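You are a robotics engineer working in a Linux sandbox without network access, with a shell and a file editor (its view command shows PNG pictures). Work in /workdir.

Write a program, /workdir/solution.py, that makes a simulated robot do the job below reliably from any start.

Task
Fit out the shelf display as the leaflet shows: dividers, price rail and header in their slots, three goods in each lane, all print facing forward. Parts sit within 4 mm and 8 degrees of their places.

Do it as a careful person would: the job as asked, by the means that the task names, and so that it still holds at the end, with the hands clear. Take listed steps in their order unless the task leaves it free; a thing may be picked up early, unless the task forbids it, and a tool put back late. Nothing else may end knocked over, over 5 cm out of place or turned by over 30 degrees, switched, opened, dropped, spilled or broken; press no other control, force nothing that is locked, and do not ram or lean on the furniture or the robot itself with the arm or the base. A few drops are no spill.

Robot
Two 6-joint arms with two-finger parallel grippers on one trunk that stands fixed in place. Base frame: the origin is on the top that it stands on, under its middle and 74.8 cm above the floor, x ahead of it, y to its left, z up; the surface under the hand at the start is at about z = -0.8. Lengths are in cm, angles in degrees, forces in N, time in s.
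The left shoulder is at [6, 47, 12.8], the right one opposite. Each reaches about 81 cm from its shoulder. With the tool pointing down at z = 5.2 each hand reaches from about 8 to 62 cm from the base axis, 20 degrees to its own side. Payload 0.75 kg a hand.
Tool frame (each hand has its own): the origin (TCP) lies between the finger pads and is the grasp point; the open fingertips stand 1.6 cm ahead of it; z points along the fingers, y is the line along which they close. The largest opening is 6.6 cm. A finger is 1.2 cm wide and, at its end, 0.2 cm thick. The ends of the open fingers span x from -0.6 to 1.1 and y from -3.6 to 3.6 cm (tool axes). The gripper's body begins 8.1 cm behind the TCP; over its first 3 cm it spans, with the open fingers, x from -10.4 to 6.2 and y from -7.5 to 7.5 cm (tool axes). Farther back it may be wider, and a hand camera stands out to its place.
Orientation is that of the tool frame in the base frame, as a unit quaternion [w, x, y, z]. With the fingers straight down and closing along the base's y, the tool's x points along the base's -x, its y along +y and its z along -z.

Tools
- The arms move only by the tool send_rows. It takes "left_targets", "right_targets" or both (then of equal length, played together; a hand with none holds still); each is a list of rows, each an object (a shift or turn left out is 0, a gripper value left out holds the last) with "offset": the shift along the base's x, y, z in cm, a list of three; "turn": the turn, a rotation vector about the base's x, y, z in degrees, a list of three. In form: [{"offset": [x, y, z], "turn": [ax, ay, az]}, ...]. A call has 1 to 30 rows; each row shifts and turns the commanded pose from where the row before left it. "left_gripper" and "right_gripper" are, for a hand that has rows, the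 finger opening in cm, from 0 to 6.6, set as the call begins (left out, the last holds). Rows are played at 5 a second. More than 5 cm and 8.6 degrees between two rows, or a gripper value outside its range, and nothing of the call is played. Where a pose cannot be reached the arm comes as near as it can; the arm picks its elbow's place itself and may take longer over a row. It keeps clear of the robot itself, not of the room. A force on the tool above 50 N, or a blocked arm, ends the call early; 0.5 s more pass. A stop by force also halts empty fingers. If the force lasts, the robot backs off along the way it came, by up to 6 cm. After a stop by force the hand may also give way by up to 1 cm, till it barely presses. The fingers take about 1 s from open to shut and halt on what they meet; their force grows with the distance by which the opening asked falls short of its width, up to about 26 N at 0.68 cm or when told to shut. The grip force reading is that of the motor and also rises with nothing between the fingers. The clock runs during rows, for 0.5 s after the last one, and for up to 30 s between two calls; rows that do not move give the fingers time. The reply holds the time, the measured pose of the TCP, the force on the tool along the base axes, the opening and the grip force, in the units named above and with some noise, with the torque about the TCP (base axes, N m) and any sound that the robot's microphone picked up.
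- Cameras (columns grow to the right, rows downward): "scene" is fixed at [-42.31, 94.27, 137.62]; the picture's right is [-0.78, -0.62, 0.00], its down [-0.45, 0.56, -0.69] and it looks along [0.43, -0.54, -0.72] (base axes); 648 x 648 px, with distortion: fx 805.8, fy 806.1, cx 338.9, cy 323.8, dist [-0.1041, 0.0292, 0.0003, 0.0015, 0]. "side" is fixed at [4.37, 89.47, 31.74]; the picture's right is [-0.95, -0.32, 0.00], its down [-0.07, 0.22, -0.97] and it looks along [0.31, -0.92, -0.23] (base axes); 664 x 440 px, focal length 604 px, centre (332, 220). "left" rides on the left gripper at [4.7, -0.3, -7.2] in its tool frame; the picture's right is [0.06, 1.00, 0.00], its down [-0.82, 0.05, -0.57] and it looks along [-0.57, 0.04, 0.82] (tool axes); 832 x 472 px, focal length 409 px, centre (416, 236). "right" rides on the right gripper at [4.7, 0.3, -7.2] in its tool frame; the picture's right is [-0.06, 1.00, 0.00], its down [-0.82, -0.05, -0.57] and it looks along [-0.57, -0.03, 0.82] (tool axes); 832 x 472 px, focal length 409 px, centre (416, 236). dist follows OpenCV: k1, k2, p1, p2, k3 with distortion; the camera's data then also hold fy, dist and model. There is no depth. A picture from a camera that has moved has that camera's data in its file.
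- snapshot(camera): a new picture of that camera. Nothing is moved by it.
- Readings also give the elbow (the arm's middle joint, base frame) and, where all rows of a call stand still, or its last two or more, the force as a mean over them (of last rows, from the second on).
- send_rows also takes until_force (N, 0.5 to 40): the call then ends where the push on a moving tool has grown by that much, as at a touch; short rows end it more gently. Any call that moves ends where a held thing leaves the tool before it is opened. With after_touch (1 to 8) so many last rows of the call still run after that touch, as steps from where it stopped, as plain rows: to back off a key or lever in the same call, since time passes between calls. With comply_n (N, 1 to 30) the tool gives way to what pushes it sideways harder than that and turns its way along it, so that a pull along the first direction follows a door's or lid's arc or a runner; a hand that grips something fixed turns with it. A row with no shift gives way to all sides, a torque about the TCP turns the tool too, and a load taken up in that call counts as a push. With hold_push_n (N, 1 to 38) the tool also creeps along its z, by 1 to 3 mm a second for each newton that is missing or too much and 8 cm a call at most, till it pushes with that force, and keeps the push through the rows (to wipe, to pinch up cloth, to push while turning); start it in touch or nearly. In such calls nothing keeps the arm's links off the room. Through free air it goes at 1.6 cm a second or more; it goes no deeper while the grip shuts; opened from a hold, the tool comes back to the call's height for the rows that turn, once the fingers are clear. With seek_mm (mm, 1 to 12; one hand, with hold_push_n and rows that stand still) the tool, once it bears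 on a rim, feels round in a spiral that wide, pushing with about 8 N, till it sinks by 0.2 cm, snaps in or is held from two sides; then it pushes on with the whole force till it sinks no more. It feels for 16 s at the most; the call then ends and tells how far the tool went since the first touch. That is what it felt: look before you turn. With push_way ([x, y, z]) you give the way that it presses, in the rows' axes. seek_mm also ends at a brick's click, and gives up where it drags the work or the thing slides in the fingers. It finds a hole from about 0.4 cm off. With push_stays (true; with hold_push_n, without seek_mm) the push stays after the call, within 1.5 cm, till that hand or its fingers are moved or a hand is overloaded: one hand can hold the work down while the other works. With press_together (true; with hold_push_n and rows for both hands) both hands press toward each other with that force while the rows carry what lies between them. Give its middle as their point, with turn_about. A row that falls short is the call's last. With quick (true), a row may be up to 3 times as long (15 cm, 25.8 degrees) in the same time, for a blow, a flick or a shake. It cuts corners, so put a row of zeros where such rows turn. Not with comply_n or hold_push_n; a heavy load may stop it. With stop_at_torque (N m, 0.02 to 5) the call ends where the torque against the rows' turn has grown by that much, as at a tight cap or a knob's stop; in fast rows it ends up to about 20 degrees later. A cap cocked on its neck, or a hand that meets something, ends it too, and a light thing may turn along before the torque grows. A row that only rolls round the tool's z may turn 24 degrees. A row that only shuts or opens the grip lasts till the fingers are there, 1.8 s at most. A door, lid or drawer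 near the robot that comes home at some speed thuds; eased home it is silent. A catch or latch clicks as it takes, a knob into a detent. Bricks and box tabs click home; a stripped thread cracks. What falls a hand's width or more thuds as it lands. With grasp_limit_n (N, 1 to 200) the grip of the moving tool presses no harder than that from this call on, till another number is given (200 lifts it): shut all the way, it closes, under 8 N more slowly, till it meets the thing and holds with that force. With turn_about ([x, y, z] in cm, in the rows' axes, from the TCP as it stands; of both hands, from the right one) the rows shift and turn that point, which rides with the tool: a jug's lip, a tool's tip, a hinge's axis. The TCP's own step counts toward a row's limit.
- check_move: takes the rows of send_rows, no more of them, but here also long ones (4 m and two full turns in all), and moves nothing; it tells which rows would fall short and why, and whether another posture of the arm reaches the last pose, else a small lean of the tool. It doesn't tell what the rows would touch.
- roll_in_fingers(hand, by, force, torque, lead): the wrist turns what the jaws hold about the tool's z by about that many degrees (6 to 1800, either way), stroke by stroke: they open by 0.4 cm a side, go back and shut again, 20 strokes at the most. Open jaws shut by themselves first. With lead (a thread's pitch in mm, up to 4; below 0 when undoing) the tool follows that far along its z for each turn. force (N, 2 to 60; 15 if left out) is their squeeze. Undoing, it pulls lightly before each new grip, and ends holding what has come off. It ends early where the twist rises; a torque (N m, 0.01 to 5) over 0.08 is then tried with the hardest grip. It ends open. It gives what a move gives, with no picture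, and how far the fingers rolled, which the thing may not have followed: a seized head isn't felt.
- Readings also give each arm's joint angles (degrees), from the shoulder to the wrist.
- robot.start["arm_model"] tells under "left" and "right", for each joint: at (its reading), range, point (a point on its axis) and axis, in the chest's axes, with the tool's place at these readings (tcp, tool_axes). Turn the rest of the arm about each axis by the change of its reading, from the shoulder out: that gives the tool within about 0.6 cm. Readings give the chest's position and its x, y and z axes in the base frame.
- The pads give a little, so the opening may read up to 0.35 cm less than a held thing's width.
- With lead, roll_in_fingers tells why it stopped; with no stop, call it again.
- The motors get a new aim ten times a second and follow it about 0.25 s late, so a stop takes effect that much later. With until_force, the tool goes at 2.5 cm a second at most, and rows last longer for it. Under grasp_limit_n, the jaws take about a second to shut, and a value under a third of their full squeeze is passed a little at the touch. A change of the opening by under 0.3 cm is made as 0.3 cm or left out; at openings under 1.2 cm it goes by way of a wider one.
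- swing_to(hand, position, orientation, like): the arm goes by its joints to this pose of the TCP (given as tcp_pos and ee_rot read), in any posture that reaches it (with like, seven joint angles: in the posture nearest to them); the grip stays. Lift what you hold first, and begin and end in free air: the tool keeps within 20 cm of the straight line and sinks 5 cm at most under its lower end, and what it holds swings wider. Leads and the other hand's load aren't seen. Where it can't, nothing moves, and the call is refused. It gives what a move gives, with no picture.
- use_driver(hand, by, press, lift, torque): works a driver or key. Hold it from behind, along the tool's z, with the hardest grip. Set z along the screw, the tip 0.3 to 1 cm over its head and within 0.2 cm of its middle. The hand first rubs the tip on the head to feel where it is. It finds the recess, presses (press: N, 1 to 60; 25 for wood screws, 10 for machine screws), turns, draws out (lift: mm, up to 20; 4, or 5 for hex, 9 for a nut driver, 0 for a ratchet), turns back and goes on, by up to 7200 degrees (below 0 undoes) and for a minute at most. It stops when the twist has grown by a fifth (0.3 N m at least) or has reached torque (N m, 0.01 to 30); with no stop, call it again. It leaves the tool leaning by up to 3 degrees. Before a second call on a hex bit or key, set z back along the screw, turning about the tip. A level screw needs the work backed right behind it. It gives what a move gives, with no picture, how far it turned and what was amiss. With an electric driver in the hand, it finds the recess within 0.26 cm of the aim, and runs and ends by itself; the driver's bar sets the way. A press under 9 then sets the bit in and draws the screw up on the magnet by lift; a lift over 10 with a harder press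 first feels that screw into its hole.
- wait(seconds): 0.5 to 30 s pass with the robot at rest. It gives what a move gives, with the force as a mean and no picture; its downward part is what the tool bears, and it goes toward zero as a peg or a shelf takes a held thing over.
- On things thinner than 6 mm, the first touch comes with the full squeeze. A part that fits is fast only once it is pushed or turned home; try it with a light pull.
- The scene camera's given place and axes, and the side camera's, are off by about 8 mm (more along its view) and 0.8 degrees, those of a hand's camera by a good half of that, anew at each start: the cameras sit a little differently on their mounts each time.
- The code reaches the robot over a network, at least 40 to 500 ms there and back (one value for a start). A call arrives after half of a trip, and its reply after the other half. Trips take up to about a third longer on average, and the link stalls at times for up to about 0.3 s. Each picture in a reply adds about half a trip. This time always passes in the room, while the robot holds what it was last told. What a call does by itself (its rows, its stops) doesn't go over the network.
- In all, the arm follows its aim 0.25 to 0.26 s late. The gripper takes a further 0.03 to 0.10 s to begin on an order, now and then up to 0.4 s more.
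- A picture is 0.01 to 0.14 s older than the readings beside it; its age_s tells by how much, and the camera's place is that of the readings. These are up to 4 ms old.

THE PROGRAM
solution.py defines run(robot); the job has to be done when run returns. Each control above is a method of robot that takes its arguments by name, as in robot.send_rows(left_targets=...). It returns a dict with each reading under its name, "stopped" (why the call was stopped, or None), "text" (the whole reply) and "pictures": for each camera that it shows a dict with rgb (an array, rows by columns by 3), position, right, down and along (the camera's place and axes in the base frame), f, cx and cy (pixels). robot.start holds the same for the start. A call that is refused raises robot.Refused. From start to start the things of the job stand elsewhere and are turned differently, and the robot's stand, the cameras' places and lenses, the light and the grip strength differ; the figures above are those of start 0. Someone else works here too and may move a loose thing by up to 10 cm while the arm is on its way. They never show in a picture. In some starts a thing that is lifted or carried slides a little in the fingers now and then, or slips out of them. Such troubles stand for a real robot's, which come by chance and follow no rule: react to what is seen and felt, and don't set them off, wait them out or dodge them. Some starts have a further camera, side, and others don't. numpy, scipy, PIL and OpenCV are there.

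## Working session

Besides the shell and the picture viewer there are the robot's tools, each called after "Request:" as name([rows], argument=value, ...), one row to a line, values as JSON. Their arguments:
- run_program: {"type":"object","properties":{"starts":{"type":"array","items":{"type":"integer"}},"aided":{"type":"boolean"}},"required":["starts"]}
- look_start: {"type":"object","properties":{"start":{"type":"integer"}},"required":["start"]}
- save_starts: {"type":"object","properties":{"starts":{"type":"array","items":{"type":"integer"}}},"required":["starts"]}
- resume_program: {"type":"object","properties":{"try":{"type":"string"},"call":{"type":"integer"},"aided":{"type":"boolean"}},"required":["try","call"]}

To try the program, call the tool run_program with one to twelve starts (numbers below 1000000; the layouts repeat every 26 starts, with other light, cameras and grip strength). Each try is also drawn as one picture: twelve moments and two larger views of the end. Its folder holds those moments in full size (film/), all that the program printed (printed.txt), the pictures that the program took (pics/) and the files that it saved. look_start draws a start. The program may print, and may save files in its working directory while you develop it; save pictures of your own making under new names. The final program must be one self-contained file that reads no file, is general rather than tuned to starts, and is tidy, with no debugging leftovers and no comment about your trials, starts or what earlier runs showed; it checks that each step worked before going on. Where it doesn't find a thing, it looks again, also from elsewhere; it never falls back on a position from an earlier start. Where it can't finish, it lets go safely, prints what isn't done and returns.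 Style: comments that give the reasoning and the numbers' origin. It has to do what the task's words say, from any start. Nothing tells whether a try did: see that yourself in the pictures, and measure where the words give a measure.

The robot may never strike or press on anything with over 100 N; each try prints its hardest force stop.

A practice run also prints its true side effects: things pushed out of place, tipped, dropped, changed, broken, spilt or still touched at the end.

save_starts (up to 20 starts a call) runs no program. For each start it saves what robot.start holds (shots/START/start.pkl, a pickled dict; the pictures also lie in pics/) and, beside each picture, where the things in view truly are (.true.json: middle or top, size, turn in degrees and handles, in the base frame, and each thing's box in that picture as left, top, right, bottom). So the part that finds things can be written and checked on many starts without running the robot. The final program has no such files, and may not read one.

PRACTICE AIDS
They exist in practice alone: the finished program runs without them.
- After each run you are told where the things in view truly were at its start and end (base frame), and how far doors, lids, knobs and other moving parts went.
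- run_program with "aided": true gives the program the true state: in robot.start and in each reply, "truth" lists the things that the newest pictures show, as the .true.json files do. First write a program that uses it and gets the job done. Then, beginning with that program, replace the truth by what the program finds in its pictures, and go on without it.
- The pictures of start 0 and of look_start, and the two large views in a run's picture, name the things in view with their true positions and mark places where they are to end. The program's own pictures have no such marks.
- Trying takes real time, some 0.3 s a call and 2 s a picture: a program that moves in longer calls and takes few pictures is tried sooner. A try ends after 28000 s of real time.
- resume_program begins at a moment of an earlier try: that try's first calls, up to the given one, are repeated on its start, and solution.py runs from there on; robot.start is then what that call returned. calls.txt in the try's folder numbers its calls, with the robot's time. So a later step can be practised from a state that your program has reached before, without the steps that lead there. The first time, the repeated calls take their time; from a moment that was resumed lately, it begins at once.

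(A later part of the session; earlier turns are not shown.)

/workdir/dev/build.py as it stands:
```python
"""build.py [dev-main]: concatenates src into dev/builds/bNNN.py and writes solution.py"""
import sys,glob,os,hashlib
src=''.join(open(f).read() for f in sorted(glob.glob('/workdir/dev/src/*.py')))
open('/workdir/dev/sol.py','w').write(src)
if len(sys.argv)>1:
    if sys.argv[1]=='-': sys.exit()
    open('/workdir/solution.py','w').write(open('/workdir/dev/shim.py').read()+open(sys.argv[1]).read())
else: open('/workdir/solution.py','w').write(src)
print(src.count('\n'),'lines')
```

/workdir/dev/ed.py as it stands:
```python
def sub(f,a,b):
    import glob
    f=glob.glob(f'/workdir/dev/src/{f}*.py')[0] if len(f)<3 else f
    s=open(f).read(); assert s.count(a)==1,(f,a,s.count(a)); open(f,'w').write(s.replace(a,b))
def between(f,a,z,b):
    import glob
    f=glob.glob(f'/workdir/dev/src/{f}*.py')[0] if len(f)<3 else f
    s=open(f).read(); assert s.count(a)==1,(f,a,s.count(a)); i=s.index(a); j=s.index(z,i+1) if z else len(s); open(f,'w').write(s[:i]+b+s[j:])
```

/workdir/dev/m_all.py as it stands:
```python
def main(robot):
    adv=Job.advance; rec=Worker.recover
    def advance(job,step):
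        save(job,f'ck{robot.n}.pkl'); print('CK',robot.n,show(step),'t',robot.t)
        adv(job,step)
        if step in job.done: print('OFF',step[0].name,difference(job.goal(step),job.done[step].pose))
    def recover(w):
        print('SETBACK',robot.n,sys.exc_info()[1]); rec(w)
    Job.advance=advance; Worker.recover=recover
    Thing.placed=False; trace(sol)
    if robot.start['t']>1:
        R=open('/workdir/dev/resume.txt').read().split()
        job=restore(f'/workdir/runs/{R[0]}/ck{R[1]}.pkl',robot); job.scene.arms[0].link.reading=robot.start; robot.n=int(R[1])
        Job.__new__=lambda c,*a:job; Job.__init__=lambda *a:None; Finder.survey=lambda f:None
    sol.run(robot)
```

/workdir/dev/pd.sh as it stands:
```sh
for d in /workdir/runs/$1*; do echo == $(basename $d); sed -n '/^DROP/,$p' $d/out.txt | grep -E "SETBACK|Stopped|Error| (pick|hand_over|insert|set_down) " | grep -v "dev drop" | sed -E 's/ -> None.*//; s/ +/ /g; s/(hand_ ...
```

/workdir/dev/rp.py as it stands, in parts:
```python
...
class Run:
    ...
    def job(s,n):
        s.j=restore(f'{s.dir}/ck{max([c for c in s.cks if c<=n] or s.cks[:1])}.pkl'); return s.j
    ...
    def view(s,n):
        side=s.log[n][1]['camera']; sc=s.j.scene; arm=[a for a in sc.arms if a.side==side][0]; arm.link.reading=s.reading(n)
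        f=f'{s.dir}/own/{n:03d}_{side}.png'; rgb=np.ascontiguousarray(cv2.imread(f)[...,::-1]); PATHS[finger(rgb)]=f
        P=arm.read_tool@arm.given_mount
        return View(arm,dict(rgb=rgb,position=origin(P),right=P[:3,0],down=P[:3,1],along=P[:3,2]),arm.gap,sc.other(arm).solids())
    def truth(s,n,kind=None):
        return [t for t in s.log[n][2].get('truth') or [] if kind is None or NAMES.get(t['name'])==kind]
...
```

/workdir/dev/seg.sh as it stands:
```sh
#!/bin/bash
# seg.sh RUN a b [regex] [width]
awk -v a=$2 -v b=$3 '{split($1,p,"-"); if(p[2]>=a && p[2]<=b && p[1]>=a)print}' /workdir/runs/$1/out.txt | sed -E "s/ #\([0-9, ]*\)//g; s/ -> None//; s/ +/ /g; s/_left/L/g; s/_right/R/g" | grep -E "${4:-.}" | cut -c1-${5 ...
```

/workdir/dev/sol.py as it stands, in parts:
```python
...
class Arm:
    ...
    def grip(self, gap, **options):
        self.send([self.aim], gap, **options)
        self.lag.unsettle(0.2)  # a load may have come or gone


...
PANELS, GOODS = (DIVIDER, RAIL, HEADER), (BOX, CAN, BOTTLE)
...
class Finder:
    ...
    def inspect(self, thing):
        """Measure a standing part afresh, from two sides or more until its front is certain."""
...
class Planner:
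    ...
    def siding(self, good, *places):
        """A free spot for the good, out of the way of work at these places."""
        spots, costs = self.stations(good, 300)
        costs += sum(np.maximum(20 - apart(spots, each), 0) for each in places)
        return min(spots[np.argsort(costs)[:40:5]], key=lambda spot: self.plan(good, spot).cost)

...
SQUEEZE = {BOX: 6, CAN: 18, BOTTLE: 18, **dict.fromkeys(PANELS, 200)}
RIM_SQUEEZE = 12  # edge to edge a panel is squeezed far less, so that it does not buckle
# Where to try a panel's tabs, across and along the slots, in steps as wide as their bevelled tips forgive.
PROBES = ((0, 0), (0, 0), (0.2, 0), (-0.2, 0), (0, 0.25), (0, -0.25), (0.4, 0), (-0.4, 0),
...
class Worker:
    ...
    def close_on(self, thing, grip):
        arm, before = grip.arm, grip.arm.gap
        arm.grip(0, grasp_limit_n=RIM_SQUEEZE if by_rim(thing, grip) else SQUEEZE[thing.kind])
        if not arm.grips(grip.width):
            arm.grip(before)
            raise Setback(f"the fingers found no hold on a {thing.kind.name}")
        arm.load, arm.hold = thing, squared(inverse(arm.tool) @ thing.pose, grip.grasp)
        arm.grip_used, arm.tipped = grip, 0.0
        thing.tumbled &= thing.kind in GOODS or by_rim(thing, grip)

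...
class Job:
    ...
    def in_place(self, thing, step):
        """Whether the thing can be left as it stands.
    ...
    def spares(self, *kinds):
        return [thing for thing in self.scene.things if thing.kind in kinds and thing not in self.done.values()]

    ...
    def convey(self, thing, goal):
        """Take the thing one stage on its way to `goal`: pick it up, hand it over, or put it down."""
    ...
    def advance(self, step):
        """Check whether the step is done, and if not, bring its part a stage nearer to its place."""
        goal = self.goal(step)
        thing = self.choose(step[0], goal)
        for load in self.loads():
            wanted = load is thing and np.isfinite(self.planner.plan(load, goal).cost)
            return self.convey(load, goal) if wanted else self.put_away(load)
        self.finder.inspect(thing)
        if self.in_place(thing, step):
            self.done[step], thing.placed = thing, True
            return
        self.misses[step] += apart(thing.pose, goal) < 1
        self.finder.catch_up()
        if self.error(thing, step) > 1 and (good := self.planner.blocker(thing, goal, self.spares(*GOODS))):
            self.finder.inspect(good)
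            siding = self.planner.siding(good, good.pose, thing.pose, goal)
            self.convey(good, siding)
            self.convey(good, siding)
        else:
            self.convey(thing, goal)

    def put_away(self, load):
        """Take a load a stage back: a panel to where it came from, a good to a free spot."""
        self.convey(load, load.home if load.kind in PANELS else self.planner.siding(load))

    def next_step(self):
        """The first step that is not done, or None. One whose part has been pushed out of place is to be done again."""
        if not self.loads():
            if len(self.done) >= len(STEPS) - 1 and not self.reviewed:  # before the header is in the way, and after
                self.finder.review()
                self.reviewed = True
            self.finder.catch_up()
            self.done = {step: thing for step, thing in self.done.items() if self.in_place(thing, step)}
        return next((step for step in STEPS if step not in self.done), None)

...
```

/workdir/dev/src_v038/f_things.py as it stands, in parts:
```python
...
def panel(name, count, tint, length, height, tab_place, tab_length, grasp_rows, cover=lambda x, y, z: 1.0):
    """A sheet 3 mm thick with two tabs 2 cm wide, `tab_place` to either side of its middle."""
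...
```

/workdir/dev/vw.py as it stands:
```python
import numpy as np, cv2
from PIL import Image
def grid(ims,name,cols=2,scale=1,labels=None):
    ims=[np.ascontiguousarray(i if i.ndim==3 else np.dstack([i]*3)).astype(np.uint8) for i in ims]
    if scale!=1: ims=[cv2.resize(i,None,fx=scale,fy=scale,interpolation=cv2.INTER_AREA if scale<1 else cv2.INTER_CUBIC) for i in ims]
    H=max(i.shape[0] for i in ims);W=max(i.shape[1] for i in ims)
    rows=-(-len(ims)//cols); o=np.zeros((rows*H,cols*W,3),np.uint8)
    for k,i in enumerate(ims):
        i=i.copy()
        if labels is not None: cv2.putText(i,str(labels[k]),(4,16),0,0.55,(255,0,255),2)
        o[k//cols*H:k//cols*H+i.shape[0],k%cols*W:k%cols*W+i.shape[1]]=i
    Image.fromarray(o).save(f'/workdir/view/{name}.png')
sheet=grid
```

Request:
run_program(starts=[0,2,5,7,13,18], aided=true)

```text
start 0: the program ran to its end; ended at 2132 s after 830 calls; force stops 0; side effects: none; picture: runs/046_start0/film.png
truly, at the start (base frame, cm): shelf divider middle [27.4, 35.6, 2.8], turned 2.0 degrees; shelf divider middle [27.6, 31.5, 2.8], turned 2.0 degrees; shelf divider middle [27.8, 27.5, 2.8], turned 2.0 degrees; shelf divider middle [27.9, 23.4, 2.8], turned 2.0 degrees; price rail middle [40.2, 30.0, 1.7], turned -88.0 degrees; header board middle [45.1, 30.2, 10.0], turned -88.0 degrees; dish soap bottle middle [27.2, -20.2, 6.4], turned -115.0 degrees; dish soap bottle middle [32.2, -32.2, 6.4], turned 24.0 degrees; dish soap bottle middle [43.3, -13.8, 6.4], turned 9.0 degrees; scouring powder can middle [43.0, -21.8, 5.3], turned -60.0 degrees; scouring powder can middle [43.3, -29.5, 5.3], turned -99.0 degrees; scouring powder can middle [22.7, -10.4, 5.3], turned -38.0 degrees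; soap pad box middle [17.2, -26.7, 4.3], turned 131.0 degrees; soap pad box middle [16.7, 4.7, 4.3], turned -42.0 degrees; soap pad box middle [55.8, -31.1, 4.3], turned 20.0 degrees; leaflet middle [59.5, 1.6, 12.2], turned -90.0 degrees
truly, at the end (base frame, cm): shelf divider middle [34.0, 10.7, 2.8], turned 2.0 degrees; shelf divider middle [34.3, 4.1, 2.8], turned 2.0 degrees; shelf divider middle [34.8, -9.3, 2.8], turned 2.0 degrees; shelf divider middle [34.6, -2.6, 2.8], turned 3.0 degrees; price rail middle [26.2, 0.4, 1.7], turned -88.0 degrees; header board middle [45.1, 30.2, 10.0], turned -88.0 degrees; dish soap bottle middle [34.2, 7.3, 8.0], turned -86.0 degrees; dish soap bottle middle [32.2, -32.2, 6.4], turned 24.0 degrees; dish soap bottle middle [39.3, 7.6, 8.0], turned -86.0 degrees; scouring powder can middle [39.6, 1.1, 6.9], turned -87.0 degrees; scouring powder can middle [43.3, -29.5, 5.3], turned -99.0 degrees; scouring powder can middle [34.5, 0.9, 6.9], turned -88.0 degrees; soap pad box middle [29.4, -6.1, 5.9], turned -87.0 degrees; soap pad box middle [40.1, -5.7, 5.9], turned -88.0 degrees; soap pad box middle [34.9, -5.9, 5.9], turned -91.0 degrees; leaflet middle [59.5, 1.6, 12.2], turned -90.0 degrees
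RECOVERED 830

start 2: the program ran to its end; ended at 2422 s after 1040 calls; force stops 0; side effects: none; picture: runs/046_start2/film.png
truly, at the start (base frame, cm): shelf divider middle [33.5, 27.6, 2.7], turned -1.0 degrees; shelf divider middle [33.4, 23.8, 2.7], turned -1.0 degrees; shelf divider middle [33.3, 20.0, 2.7], turned -1.0 degrees; shelf divider middle [33.3, 16.2, 2.7], turned -1.0 degrees; price rail middle [46.1, 21.6, 1.7], turned -91.0 degrees; header board middle [50.6, 21.6, 9.4], turned -91.0 degrees; dish soap bottle middle [16.5, -5.7, 6.1], turned -24.0 degrees; dish soap bottle middle [40.0, -55.4, 6.1], turned -110.0 degrees; dish soap bottle middle [29.1, -56.2, 6.1], turned -100.0 degrees; scouring powder can middle [39.1, -30.4, 5.0], turned 133.0 degrees; scouring powder can middle [13.6, -21.3, 5.0], turned 179.0 degrees; scouring powder can middle [24.7, -14.7, 5.0], turned 71.0 degrees; soap pad box middle [24.9, -30.7, 4.1], turned -27.0 degrees; soap pad box middle [48.2, -30.6, 4.1], turned 77.0 degrees; soap pad box middle [41.4, -38.2, 4.1], turned -112.0 degrees; leaflet middle [63.3, -10.7, 13.5], turned -91.0 degrees
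truly, at the end (base frame, cm): shelf divider middle [38.3, -10.3, 2.7], turned -1.0 degrees; shelf divider middle [38.5, 2.1, 2.7], turned -1.0 degrees; shelf divider middle [38.4, -4.1, 2.7], turned -1.0 degrees; shelf divider middle [38.2, -16.6, 2.7], turned -1.0 degrees; price rail middle [30.7, -7.1, 1.7], turned -91.0 degrees; header board middle [46.4, -7.4, 9.4], turned -91.0 degrees; dish soap bottle middle [43.4, -1.0, 7.6], turned -92.0 degrees; dish soap bottle middle [38.5, -0.9, 7.6], turned -92.0 degrees; dish soap bottle middle [33.5, -0.7, 7.6], turned -91.0 degrees; scouring powder can middle [38.4, -7.3, 6.5], turned -91.0 degrees; scouring powder can middle [33.5, -7.1, 6.5], turned -91.0 degrees; scouring powder can middle [43.3, -7.2, 6.5], turned -90.0 degrees; soap pad box middle [38.2, -13.5, 5.6], turned -91.0 degrees; soap pad box middle [33.6, -13.3, 5.6], turned -91.0 degrees; soap pad box middle [43.1, -13.6, 5.6], turned -91.0 degrees; leaflet middle [63.6, -10.7, 13.5], turned -91.0 degrees
RECOVERED 1040

start 5: the program ran to its end; ended at 3577 s after 1307 calls; force stops 0; side effects: none; picture: runs/046_start5/film.png
truly, at the start (base frame, cm): shelf divider middle [26.2, 33.3, 3.5], turned 2.0 degrees; shelf divider middle [26.4, 29.0, 3.5], turned 2.0 degrees; shelf divider middle [26.5, 24.7, 3.5], turned 2.0 degrees; shelf divider middle [26.7, 20.4, 3.5], turned 2.0 degrees; price rail middle [38.9, 27.3, 2.4], turned -88.0 degrees; header board middle [44.0, 27.5, 11.1], turned -88.0 degrees; dish soap bottle middle [58.5, -34.0, 7.4], turned 180.0 degrees; dish soap bottle middle [13.2, -22.6, 7.4], turned 136.0 degrees; dish soap bottle middle [25.2, -47.8, 7.4], turned 8.0 degrees; scouring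 powder can middle [10.5, -7.5, 6.2], turned -97.0 degrees; scouring powder can middle [20.1, -36.6, 6.2], turned -11.0 degrees; scouring powder can middle [39.7, -31.1, 6.2], turned 77.0 degrees; soap pad box middle [37.5, -21.7, 5.1], turned -77.0 degrees; soap pad box middle [30.6, -36.6, 5.1], turned -124.0 degrees; soap pad box middle [42.1, -42.5, 5.1], turned 77.0 degrees; leaflet middle [58.1, -5.1, 13.5], turned -89.0 degrees
truly, at the end (base frame, cm): shelf divider middle [32.6, 9.0, 3.5], turned 2.0 degrees; shelf divider middle [32.9, 1.3, 3.5], turned 2.0 degrees; shelf divider middle [33.5, -12.6, 3.5], turned 2.0 degrees; shelf divider middle [33.2, -5.5, 3.5], turned 2.0 degrees; price rail middle [24.2, -2.2, 2.4], turned -88.0 degrees; header board middle [10.1, 20.3, 0.9], turned -74.0 degrees; dish soap bottle middle [33.7, 4.8, 9.1], turned -89.0 degrees; dish soap bottle middle [38.6, 5.4, 9.1], turned -88.0 degrees; dish soap bottle middle [23.9, 3.3, 7.6], turned -75.0 degrees; scouring powder can middle [33.0, -1.9, 7.9], turned -88.0 degrees; scouring powder can middle [38.6, -1.8, 7.9], turned -87.0 degrees; scouring powder can middle [27.4, -2.1, 7.9], turned -88.0 degrees; soap pad box middle [38.7, -8.8, 6.8], turned -88.0 degrees; soap pad box middle [33.3, -9.0, 6.8], turned -88.0 degrees; soap pad box middle [27.8, -9.1, 6.8], turned -88.0 degrees; leaflet middle [58.9, -5.9, 13.5], turned -91.0 degrees

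start 7: the program ran to its end; ended at 2306 s after 973 calls; force stops 0; side effects: none; picture: runs/046_start7/film.png
truly, at the start (base frame, cm): shelf divider middle [15.0, 32.3, 3.3], turned 14.0 degrees; shelf divider middle [15.9, 28.5, 3.3], turned 14.0 degrees; shelf divider middle [16.9, 24.7, 3.3], turned 14.0 degrees; shelf divider middle [17.8, 20.9, 3.3], turned 14.0 degrees; price rail middle [28.7, 29.7, 2.3], turned -76.0 degrees; header board middle [33.2, 30.9, 10.3], turned -76.0 degrees; dish soap bottle middle [19.8, -11.7, 6.8], turned 95.0 degrees; dish soap bottle middle [10.3, -19.9, 6.8], turned 14.0 degrees; dish soap bottle middle [38.7, -38.6, 6.8], turned 148.0 degrees; scouring powder can middle [53.9, -30.3, 5.8], turned -6.0 degrees; scouring powder can middle [43.2, -29.1, 5.8], turned 169.0 degrees; scouring powder can middle [18.0, -40.2, 5.8], turned -47.0 degrees; soap pad box middle [29.3, -20.6, 4.8], turned 177.0 degrees; soap pad box middle [43.0, -8.1, 4.8], turned 112.0 degrees; soap pad box middle [20.2, -23.9, 4.8], turned 96.0 degrees; red price ticket middle [16.4, 85.1, 2.6], turned -76.0 degrees
truly, at the end (base frame, cm): shelf divider middle [26.4, 9.2, 3.3], turned 14.0 degrees; shelf divider middle [31.2, -9.6, 3.3], turned 14.0 degrees; shelf divider middle [28.0, 3.0, 3.3], turned 14.0 degrees; shelf divider middle [29.6, -3.3, 3.3], turned 14.0 degrees; price rail middle [21.1, -2.1, 2.3], turned -76.0 degrees; header board middle [37.1, 2.0, 10.3], turned -76.0 degrees; dish soap bottle middle [22.3, 5.1, 8.4], turned -75.0 degrees; dish soap bottle middle [32.2, 7.4, 8.4], turned -76.0 degrees; dish soap bottle middle [27.4, 6.1, 8.4], turned -76.0 degrees; scouring powder can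 middle [23.9, -1.3, 7.3], turned -76.0 degrees; scouring powder can middle [28.9, -0.1, 7.3], turned -76.0 degrees; scouring powder can middle [33.7, 1.2, 7.3], turned -76.0 degrees; soap pad box middle [35.3, -5.1, 6.3], turned -76.0 degrees; soap pad box middle [25.4, -7.7, 6.3], turned -75.0 degrees; soap pad box middle [30.4, -6.5, 6.3], turned -77.0 degrees; leaflet middle [54.5, 2.1, 14.2], turned -76.0 degrees
RECOVERED 973

start 13: the program ran to its end; ended at 6445 s after 1898 calls; force stops 0; side effects: none; picture: runs/046_start13/film.png
truly, at the start (base frame, cm): shelf divider middle [26.8, 33.3, 2.6], turned 2.0 degrees; shelf divider middle [27.0, 29.4, 2.6], turned 2.0 degrees; shelf divider middle [27.1, 25.6, 2.6], turned 2.0 degrees; shelf divider middle [27.3, 21.7, 2.6], turned 2.0 degrees; price rail middle [39.7, 28.0, 1.5], turned -88.0 degrees; header board middle [44.4, 28.2, 9.4], turned -88.0 degrees; dish soap bottle middle [21.8, -12.0, 6.0], turned -123.0 degrees; dish soap bottle middle [55.6, -32.2, 6.0], turned -6.0 degrees; dish soap bottle middle [25.6, -20.1, 6.0], turned 12.0 degrees; scouring powder can middle [30.4, -28.9, 4.9], turned 45.0 degrees; scouring powder can middle [6.4, -23.8, 4.9], turned 134.0 degrees; scouring powder can middle [45.1, -39.7, 4.9], turned -93.0 degrees; soap pad box middle [21.5, -32.5, 4.0], turned -141.0 degrees; soap pad box middle [22.1, -46.5, 4.0], turned -46.0 degrees; soap pad box middle [44.2, -48.2, 4.0], turned 57.0 degrees; leaflet middle [58.6, -3.6, 12.6], turned -90.0 degrees
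truly, at the end (base frame, cm): shelf divider middle [33.4, 8.4, 2.6], turned 2.0 degrees; shelf divider middle [33.7, 2.0, 2.6], turned 2.0 degrees; shelf divider middle [34.0, -4.4, 2.6], turned 2.0 degrees; shelf divider middle [34.3, -10.8, 2.6], turned 2.0 degrees; price rail middle [26.0, -1.6, 1.5], turned -88.0 degrees; header board middle [44.2, -1.6, 7.5], turned -90.0 degrees; dish soap bottle middle [38.5, 5.3, 7.5], turned -89.0 degrees; dish soap bottle middle [33.5, 5.2, 7.5], turned -89.0 degrees; dish soap bottle middle [28.6, 5.0, 7.5], turned -89.0 degrees; scouring powder can middle [33.9, -1.2, 6.5], turned -88.0 degrees; scouring powder can middle [34.3, -27.0, 4.9], turned 178.0 degrees; scouring powder can middle [38.9, -1.1, 6.5], turned -87.0 degrees; soap pad box middle [34.2, -7.5, 5.5], turned -87.0 degrees; soap pad box middle [29.2, -7.8, 5.5], turned -88.0 degrees; soap pad box middle [39.2, -7.3, 5.5], turned -88.0 degrees; leaflet middle [58.6, -3.6, 12.6], turned -90.0 degrees

start 18: the program ran to its end; ended at 2850 s after 1093 calls; force stops 0; side effects: none; picture: runs/046_start18/film.png
truly, at the start (base frame, cm): shelf divider middle [26.7, 36.0, 3.3], turned 8.0 degrees; shelf divider middle [27.2, 32.2, 3.3], turned 8.0 degrees; shelf divider middle [27.7, 28.5, 3.3], turned 8.0 degrees; shelf divider middle [28.3, 24.7, 3.3], turned 8.0 degrees; price rail middle [40.0, 32.2, 2.3], turned -82.0 degrees; header board middle [44.6, 32.8, 10.1], turned -82.0 degrees; dish soap bottle middle [35.4, -47.8, 6.7], turned 124.0 degrees; dish soap bottle middle [37.1, -29.1, 6.7], turned 165.0 degrees; dish soap bottle middle [22.8, 5.2, 6.7], turned 18.0 degrees; scouring powder can middle [35.2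, -21.8, 5.7], turned -167.0 degrees; scouring powder can middle [44.4, -16.3, 5.7], turned -137.0 degrees; scouring powder can middle [25.0, -11.2, 5.7], turned 31.0 degrees; soap pad box middle [13.7, -3.6, 4.7], turned 116.0 degrees; soap pad box middle [11.0, -15.2, 4.7], turned -103.0 degrees; soap pad box middle [43.0, -39.3, 4.7], turned 91.0 degrees; leaflet middle [60.1, -1.9, 13.9], turned -83.0 degrees
truly, at the end (base frame, cm): shelf divider middle [35.7, 11.7, 3.3], turned 8.0 degrees; shelf divider middle [36.6, 5.5, 3.3], turned 8.0 degrees; shelf divider middle [38.4, -6.9, 3.3], turned 8.0 degrees; shelf divider middle [37.5, -0.7, 3.3], turned 8.0 degrees; price rail middle [29.4, 1.4, 2.3], turned -82.0 degrees; header board middle [45.3, 3.7, 10.1], turned -82.0 degrees; dish soap bottle middle [36.0, 8.7, 8.2], turned -82.0 degrees; dish soap bottle middle [31.2, 8.0, 8.2], turned -83.0 degrees; dish soap bottle middle [41.0, 9.2, 8.2], turned -83.0 degrees; scouring powder can middle [32.1, 1.7, 7.2], turned -81.0 degrees; scouring powder can middle [36.9, 2.4, 7.2], turned -82.0 degrees; scouring powder can middle [41.9, 3.1, 7.2], turned -81.0 degrees; soap pad box middle [32.9, -4.5, 6.2], turned -82.0 degrees; soap pad box middle [42.6, -3.1, 6.2], turned -82.0 degrees; soap pad box middle [37.6, -3.8, 6.2], turned -82.0 degrees; leaflet middle [60.1, -1.9, 13.9], turned -83.0 degrees
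RECOVERED 1093
```

```bash
bash /workdir/dev/pd.sh 046 12
```

```text
== 046_start0

== 046_start13
 949-952 pick can<28.72 -1.13 0.65 h3.0 l0.0> right w4.650,0.000] -> !! Setback('a can has moved') ;SETBACK 952 a can has moved;SETBACK 964 there is no way to get a box to its place; 982-992 pick can<28.56 -1.12 0.80 h2.9 l0.0> right w4.650,0.000]; 992-1005 set_down;SETBACK 1162 a can is not found;SETBACK 1278 a can is not found;SETBACK 1295 there is no way to get a box to its place;1314-1322 pick can<33.73 -0.74 0.70 h3.7 l0.0> right w4.650,0.000] -> !! Setback('something holds the right ha;SETBACK 1322 something holds the right hand up;SETBACK 1331 there is no way to get a box to its place;1354-1363 pick can<33.74 -0.67 0.69 h2.9 l0.0> left w4.650,0.000] -> !! Setback('something holds the left hand;
== 046_start18
 964-980 pick header<43.37 38.85 3.96 h-52.4 l97.9> left w1.908,1.000]; 980-997 hand_over; 997-1038 insert;SETBACK 1060 there is no way to get a box to its place;SETBACK 1065 there is no way to get a box to its place;SETBACK 1074 there is no way to get a box to its place;
== 046_start2
 843-853 pick can<33.68 -7.03 0.90 h-0.1 l0.0> right w4.543,0.000]; 853-869 set_down;SETBACK 887 there is no way to get a can to its place; 900-913 pick can<19.31 -21.37 -0.62 h-20.4 l0.0> right w4.543,0.000]; 913-934 set_down; 964-973 pick header<51.83 -13.65 2.01 h-3.8 l32.6> right w0.284,0.111]; 973-987 hand_over; 987-1000 hand_over;1000-1027 insert;
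== 046_start5
 884-902 pick header<45.55 16.30 4.35 h71.3 l90.2> left w2.159,2.000]; 902-910 hand_over;SETBACK 910 a header has moved; 961-972 pick header<39.46 12.72 3.02 h65.2 l87.4> left w2.159,2.000] -> !! Setback('the left arm stopped: sto;SETBACK 972 the left arm stopped: stopped in row 10 (left hand): the held thing left the tool; the commanded p;1001-1013 pick header<38.38 9.93 2.84 h63.8 l87.6> left w2.159,2.000] -> !! Setback('the left arm stopped: sto;SETBACK 1013 the left arm stopped: stopped in row 12 (left hand): the held thing left the tool; the commanded ;1049-1064 pick header<38.86 12.24 2.95 h68.1 l87.8> left w2.159,2.000];1064-1073 hand_over;SETBACK 1073 a header has moved;Stopped, as a header has moved. Not in place: 2 x bottle, 1 x header;
== 046_start7
SETBACK 884 a header is not where it was; 900-913 pick header<22.37 19.28 1.56 h-75.6 l90.3> left w1.969,1.000]; 913-931 hand_over; 931-954 insert;
```

```bash
cd /workdir/dev; bash seg.sh 046_start5 895 912 "locate|last_look|measure_hold" 200; cat > p8.py <<'E'
from rp import *
ims=[];labs=[]
for run,a,b in (('046_start5',895,911),('046_start13',930,950)):
    R=Run(run); j=R.job(a)
    ns=[n for n in range(a,b) if R.log[n][0]=='snapshot']
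    for n in ns[-5:] if '5'==run[-1] else ns[:1]+ns[-2:]:
        v=R.view(n); ims.append(v.rgb); labs.append(f'{run[4:]} {n}')
        print(n,[(x['centre'],x['tilt'],x['foot_top_z']) for x in R.truth(n,'header')])
sheet(ims,'a',4,.48,labs)
E
python3 p8.py
```

```text
 902-902 locate header<45.24 16.11 21.44 h70.3 l90.3> [897L,902R] [35] -> [0.016,-0.564,-0.475,False] <45.25 16.80 21.41 h70.2 l90.3> 
 902-902 locate header<45.24 16.11 21.44 h70.3 l90.3> [897L,902R] [35] -> [0.027,-0.601,-0.513,False] <45.51 16.49 20.81 h71.1 l88.8> 
 902-902 locate header<45.24 16.11 21.44 h70.3 l90.3> [897L,902R] [35] -> [0.065,0.085,-0.039,False] <45.23 16.41 21.34 h54.0 l120.8> (0.6s)
 902-902 measure_hold left [897L,902R] (0.8s)
 908-908 locate header<31.54 7.22 23.56 h-26.5 l38.5> [906L,908R] [35] -> [0.041,-0.304,-0.139,False] <30.92 7.54 23.76 h-27.2 l38.4> 
 908-908 locate header<31.54 7.22 23.56 h-26.5 l38.5> [906L,908R] [35] -> [0.056,-0.268,-0.097,False] <30.92 7.57 23.78 h-27.3 l35.4> 
 908-908 locate header<31.54 7.22 23.56 h-26.5 l38.5> [906L,908R] [35] -> [0.076,-0.133,-0.056,False] <31.56 7.02 24.04 h-30.1 l20.4> 
 908-908 measure_hold left [906L,908R] (0.7s)
 909-910 last_look right header<31.54 7.22 23.56 h-26.5 l38.5> -> !! Setback('a header has moved') 
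897 [([46.2, 20.8, 12.7], 125, [4.9, 20.6])]
902 [([41.0, 20.4, 3.4], 87, [1.2, 5.7])]
906 [([41.0, 20.4, 3.4], 87, [1.2, 5.7])]
908 [([41.0, 20.4, 3.4], 87, [1.2, 5.7])]
910 [([41.0, 20.4, 3.4], 87, [1.2, 5.7])]
934 [([43.9, -1.2, 7.7], 28, [-0.9, 16.3])]
947 [([43.9, -1.2, 7.7], 28, [-0.9, 16.3])]
949 [([43.9, -1.2, 7.7], 28, [-0.9, 16.3])]
```

View /workdir/view/a.png

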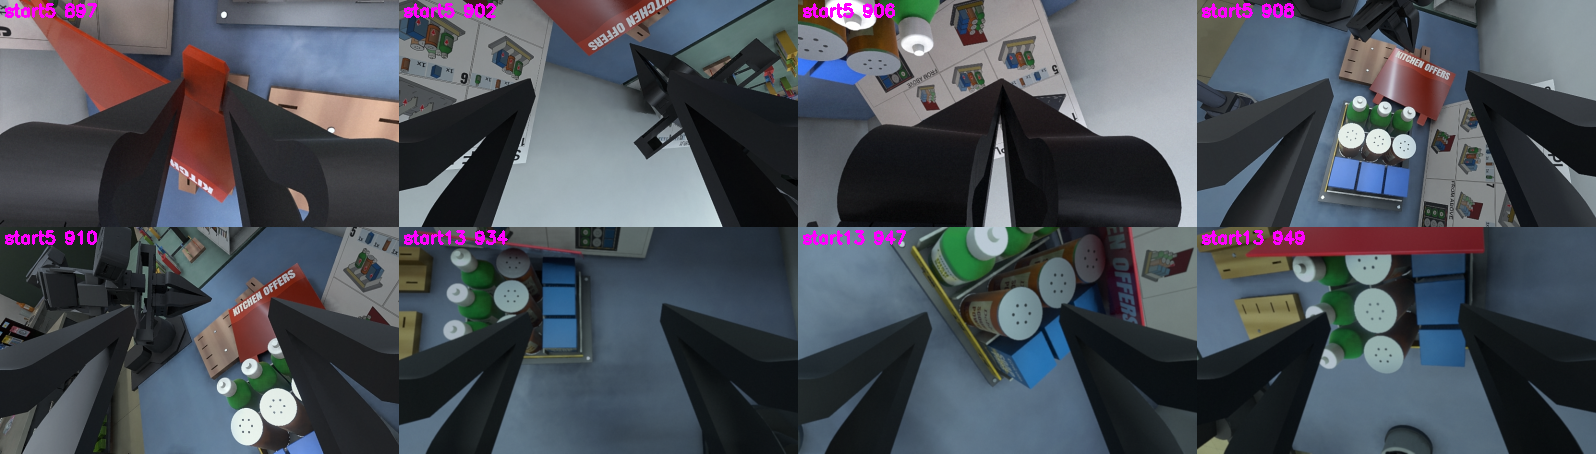

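```bash
cd /workdir/dev; cat > e35.py <<'E'
from ed import *
sub('k','''RIM_SQUEEZE = 12  # edge to edge a panel is squeezed far less, so that it does not buckle
''','''RIM_SQUEEZE = 55  # N times cm: edge to edge, a panel is squeezed the less the wider it is, so that it does not buckle
''')
sub('k','RIM_SQUEEZE if by_rim','RIM_SQUEEZE / grip.width if by_rim')
sub('l','''        self.finder.inspect(thing)
        if self.in_place(thing, step):
''','''        for panel in self.spares(*PANELS):
            if panel.fallen and panel is not thing:  # it may lie over the goods that it has struck
                self.finder.inspect(panel)
                return self.put_away(panel)
        self.finder.inspect(thing)
        if self.in_place(thing, step):
''')
between('l','    def put_away(','    def next_step','''    def put_away(self, thing):
        """Take a thing a stage back: a panel to its rack, a good to a free spot."""
        self.convey(thing, thing.home if thing.kind in PANELS else self.planner.siding(thing))

''')
E
PYTHONPATH=. python3 e35.py; python3 build.py m_pdrop.py; echo "short header nodrop" > pdrop.txt; grep -hE "^(LOST|DROP)" ../runs/046_start5/out.txt ../runs/046_start13/out.txt | cut -c1-100 | head -12; grep -E "^CK (8[6-9]|9[0-4])[0-9]" ../runs/046_start5/out.txt ../runs/046_start13/out.txt | cut -c1-80
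```

```text
2440 lines
DROP 811 header<43.11 -2.22 9.18 h1.2 l0.1> <9.74 -0.04 9.45 h-0.2 l0.1>
LOST 813
LOST 911
LOST 973
LOST 1014
LOST 1074
DROP 749 header<42.38 -0.24 12.93 h2.6 l0.5> <8.68 0.13 13.85 h-0.2 l0.5>
LOST 751
LOST 1163
LOST 1279
LOST 1566
LOST 1698
../runs/046_start5/out.txt:CK 879 [header,8.500,0,2.000,0] t 2300.8
../runs/046_start5/out.txt:CK 902 [header,8.500,0,2.000,0] t 2383.3
```

```bash
cd /workdir/dev; bash seg.sh 046_start13 751 950 "search|discover|inspect|SETBACK|CK|convey" 150 | head -50; echo "046_start5 879" > resume.txt
```

```text
 754-758 inspect bottle<38.42 5.76 0.68 h1.9 l0.0> -> !! Setback('a bottle is not where it was') 
 758-762 inspect bottle<33.40 5.59 0.63 h2.9 l0.0> (0.7s)
 762-767 inspect can<33.72 -0.73 0.64 h2.5 l0.0> (0.7s)
 767-771 inspect can<38.73 -0.52 0.61 h2.6 l0.0> -> !! Setback('a can is not where it was') 
 771-775 inspect box<34.10 -7.03 0.45 h4.3 l0.0> 
 775-779 inspect box<39.06 -6.79 0.53 h2.6 l0.0> -> !! Setback('a box is not where it was') 
 785-785 discover header [[-6.243,23.757],[-14.868,15.132]] [781R,783R,785L] (12.2s)
 785-785 discover header [[-6.243,23.757],[-14.868,15.132]] [781R,783R,785L] 
 779-785 search [header] [[-6.243,23.757],[-14.868,15.132]] [] 3 -> [781R,783R,785L] (12.5s)
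 796-796 discover bottle [[-9.973,20.027],[-8.676,21.324]] [787L,789L,791L,793L,796R] (11.2s)
 785-796 search [bottle] [[-9.973,20.027],[-8.676,21.324]] [] 3 -> [787L,789L,791L,793L,796R] (11.7s)
 806-806 discover can [[-9.977,20.023],[-14.968,15.032]] [798R,800R,802R,804L,806R] (12.0s)
 808-808 discover can [[-9.977,20.023],[-14.968,15.032]] [798R,800R,802R,804L,806R,808R] (17.0s)
 812-812 discover can [[-9.977,20.023],[-14.968,15.032]] [8] (1.6s)
 814-814 discover can [[-9.977,20.023],[-14.968,15.032]] [9] (1.8s)
 796-814 search [can] [[-9.977,20.023],[-14.968,15.032]] [] 3 -> !! Setback('a can is not found') (33.3s)
 836-836 discover can [[-40,36],[-59,60]] [10] (7.4s)
 814-836 search [can] [[-40,36],[-59,60]] [] 2 -> [10] (8.5s)
 844-844 discover box [[-9.958,20.042],[-21.244,8.756]] [838R,840R,842R,844R] (15.4s)
 836-844 search [box] [[-9.958,20.042],[-21.244,8.756]] [] 3 -> [838R,840R,842R,844R] (15.8s)
 844-856 inspect box<31.73 -7.78 7.50 h-175.2 l86.1> (4.4s)
 856-860 inspect box<29.01 -7.33 0.64 h5.2 l0.0> 
 860-864 inspect bottle<28.51 5.49 0.70 h3.2 l0.0> (0.6s)
 864-868 inspect bottle<33.41 5.73 0.69 h2.6 l0.0> (0.6s)
 868-872 inspect can<33.73 -0.71 0.68 h2.5 l0.0> (0.6s)
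 872-876 inspect can<28.65 -1.00 0.70 h2.8 l0.0> (0.7s)
 876-883 inspect box<33.99 -6.96 0.59 h4.5 l0.0> (0.8s)
 883-890 inspect bottle<38.42 5.78 0.61 h78.8 l0.0> (1.9s)
 890-902 inspect can<37.11 23.69 10.82 h-152.6 l149.4> -> !! Setback('a can is not where it was') (5.6s)
 910-910 discover can [[-10.405,19.595],[9.295,39.295]] [904L,906L,908L,910L] (13.4s)
 912-912 discover can [[-10.405,19.595],[9.295,39.295]] [904L,906L,908L,910L,912L] (15.8s)
 914-914 discover can [[-10.405,19.595],[9.295,39.295]] [904L,906L,908L,910L,912L,914L] (18.6s)
 918-918 discover can [[-10.405,19.595],[9.295,39.295]] [8] (23.0s)
 902-918 search [can] [[-10.405,19.595],[9.295,39.295]] [] 3 -> !! Setback('a can is not found') (71.6s)
 944-944 discover can [[-40,36],[-59,60]] [10] (5.0s)
 918-944 search [can] [[-40,36],[-59,60]] [] 2 -> [10] (9.7s)
 944-949 inspect can<28.65 -1.08 0.83 h3.1 l0.0> (0.5s)
```

Request:
resume_program(try="046_start5", call=879, aided=true)

```text
start 5: the program ran to its end; ended at 2518 s after 84 calls; force stops 0; side effects: none; picture: runs/047_start5/film.png
truly, at the start (base frame, cm): shelf divider middle [26.2, 33.3, 3.5], turned 2.0 degrees; shelf divider middle [26.4, 29.0, 3.5], turned 2.0 degrees; shelf divider middle [26.5, 24.7, 3.5], turned 2.0 degrees; shelf divider middle [26.7, 20.4, 3.5], turned 2.0 degrees; price rail middle [38.9, 27.3, 2.4], turned -88.0 degrees; header board middle [44.0, 27.5, 11.1], turned -88.0 degrees; dish soap bottle middle [58.5, -34.0, 7.4], turned 180.0 degrees; dish soap bottle middle [13.2, -22.6, 7.4], turned 136.0 degrees; dish soap bottle middle [25.2, -47.8, 7.4], turned 8.0 degrees; scouring powder can middle [10.5, -7.5, 6.2], turned -97.0 degrees; scouring powder can middle [20.1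, -36.6, 6.2], turned -11.0 degrees; scouring powder can middle [39.7, -31.1, 6.2], turned 77.0 degrees; soap pad box middle [37.5, -21.7, 5.1], turned -77.0 degrees; soap pad box middle [30.6, -36.6, 5.1], turned -124.0 degrees; soap pad box middle [42.1, -42.5, 5.1], turned 77.0 degrees; leaflet middle [58.1, -5.1, 13.5], turned -89.0 degrees
truly, at the end (base frame, cm): shelf divider middle [32.6, 8.4, 3.5], turned 2.0 degrees; shelf divider middle [32.9, 1.6, 3.5], turned 2.0 degrees; shelf divider middle [33.5, -12.6, 3.5], turned 2.0 degrees; shelf divider middle [33.2, -5.5, 3.5], turned 2.0 degrees; price rail middle [24.3, -2.2, 2.4], turned -88.0 degrees; header board middle [42.4, -1.6, 11.1], turned -88.0 degrees; dish soap bottle middle [32.8, 5.1, 9.1], turned -89.0 degrees; dish soap bottle middle [38.2, 5.3, 9.1], turned -88.0 degrees; dish soap bottle middle [27.3, 4.9, 9.1], turned -91.0 degrees; scouring powder can middle [33.0, -1.9, 7.9], turned -88.0 degrees; scouring powder can middle [38.6, -1.8, 7.9], turned -87.0 degrees; scouring powder can middle [27.4, -2.1, 7.9], turned -88.0 degrees; soap pad box middle [38.7, -8.8, 6.8], turned -88.0 degrees; soap pad box middle [33.3, -9.0, 6.8], turned -88.0 degrees; soap pad box middle [27.8, -9.1, 6.8], turned -88.0 degrees; leaflet middle [58.6, -5.1, 13.5], turned -91.0 degrees
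```

```bash
cd /workdir; ls; ls dev; ls runs 2>/dev/null | tail -5; wc -l dev/src/*.py; head -c 600 solution.py
```

```text
dev
pics
runs
shots
solution.py
start0
view
__pycache__
aims.py
avg.py
ba.py
base0.py
build.py
calfit.py
calx.py
calx2.py
calx3.py
cam.py
cols.py
devtools.py
dr.py
e1.py
e10.py
e11.py
e12.py
e13.py
e14.py
e15.py
e16.py
e17.py
e18.py
e19.py
e2.py
e20.py
e21.py
e3.py
e30.py
e31.py
e32.py
e33.py
e34.py
e35.py
e4.py
e5.py
e6.py
e7.py
e8.py
e9.py
ed.py
errm.py
ev.py
fing.py
grip.py
gripviews.pkl
h1.txt
h2.txt
harvest.py
jd.py
ju.py
kin.py
lay.py
lg.py
m_a.py
m_all.py
m_b.py
m_cal.py
m_drop.py
m_pdrop.py
m_sign.py
m_sq.py
m_survey.py
m_x.py
o.sh
o1
o2
off.py
ov.py
p1.py
p2.py
p3.py
p4.py
p5.py
p6.py
p7.py
p8.py
pd.sh
pdrop.txt
pv.py
rect.py
resume.txt
room.py
rp.py
scan.sh
seg.sh
servo.py
sheet.py
shim.py
sl.py
sol.py
sol022.py
sol025.py
solution_v038.py
src
src_v032
src_v036
src_v038
src_v045
sv.py
sv2.py
sv3.py
sv4.py
t1.py
t10.py
t11.py
t12.py
t13.py
t14.py
t15.py
t16.py
t17.py
t18.py
t19.py
t2.py
t20.py
t21.py
t22.py
t23.py
t24.py
t25.py
t26.py
t27.py
t28.py
t29.py
t3.py
t30.py
t31.py
t32.py
t33.py
t34.py
t35.py
t36.py
t37.py
t38.py
t39.py
t4.py
t40.py
t41.py
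t42.py
t43.py
t44.py
t45.py
t46.py
t47.pkl
t47.py
t48.py
t49.pkl
t49.py
t5.py
t50.py
t51.py
t52.py
t53.py
t54.py
t55.py
t56.py
t57.py
t6.py
t7.py
t8.py
t9.py
tcal.py
tfit.py
th.py
tl.py
tr.py
truths.py
tx.py
unwrap_bottle.npy
unwrap_can.npy
vw.py
046_start18
046_start2
046_start5
046_start7
047_start5
   155 dev/src/a_geom.py
    81 dev/src/b_solid.py
   292 dev/src/c_arm.py
   144 dev/src/d_view.py
   206 dev/src/e_calib.py
   386 dev/src/f_things.py
    85 dev/src/g_scene.py
   154 dev/src/h_move.py
   275 dev/src/i_find.py
   216 dev/src/j_plan.py
   278 dev/src/k_work.py
   168 dev/src/l_job.py
  2440 total
import os
os.environ['OPENBLAS_NUM_THREADS']='1'
import sys,pickle,time,traceback
sys.path.insert(0,'/workdir/dev')
import sol
from sol import *
from devtools import *
def run(robot):
    rec=Recorder(robot)
    try: main(rec)
    except BaseException:
        traceback.print_exc(file=sys.stdout); print(traceback.format_exc()[-500:],file=rec.stdout)
    finally: rec.close()
import re as _re
exec(open('/workdir/dev/m_all.py').read().replace('def main(','def main0('))
class Enough(BaseException): pass
def main(robot):
    num=int(_re.findall(r'start(\d+)',os.getcwd())[0]); rng=np.random.default_
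```

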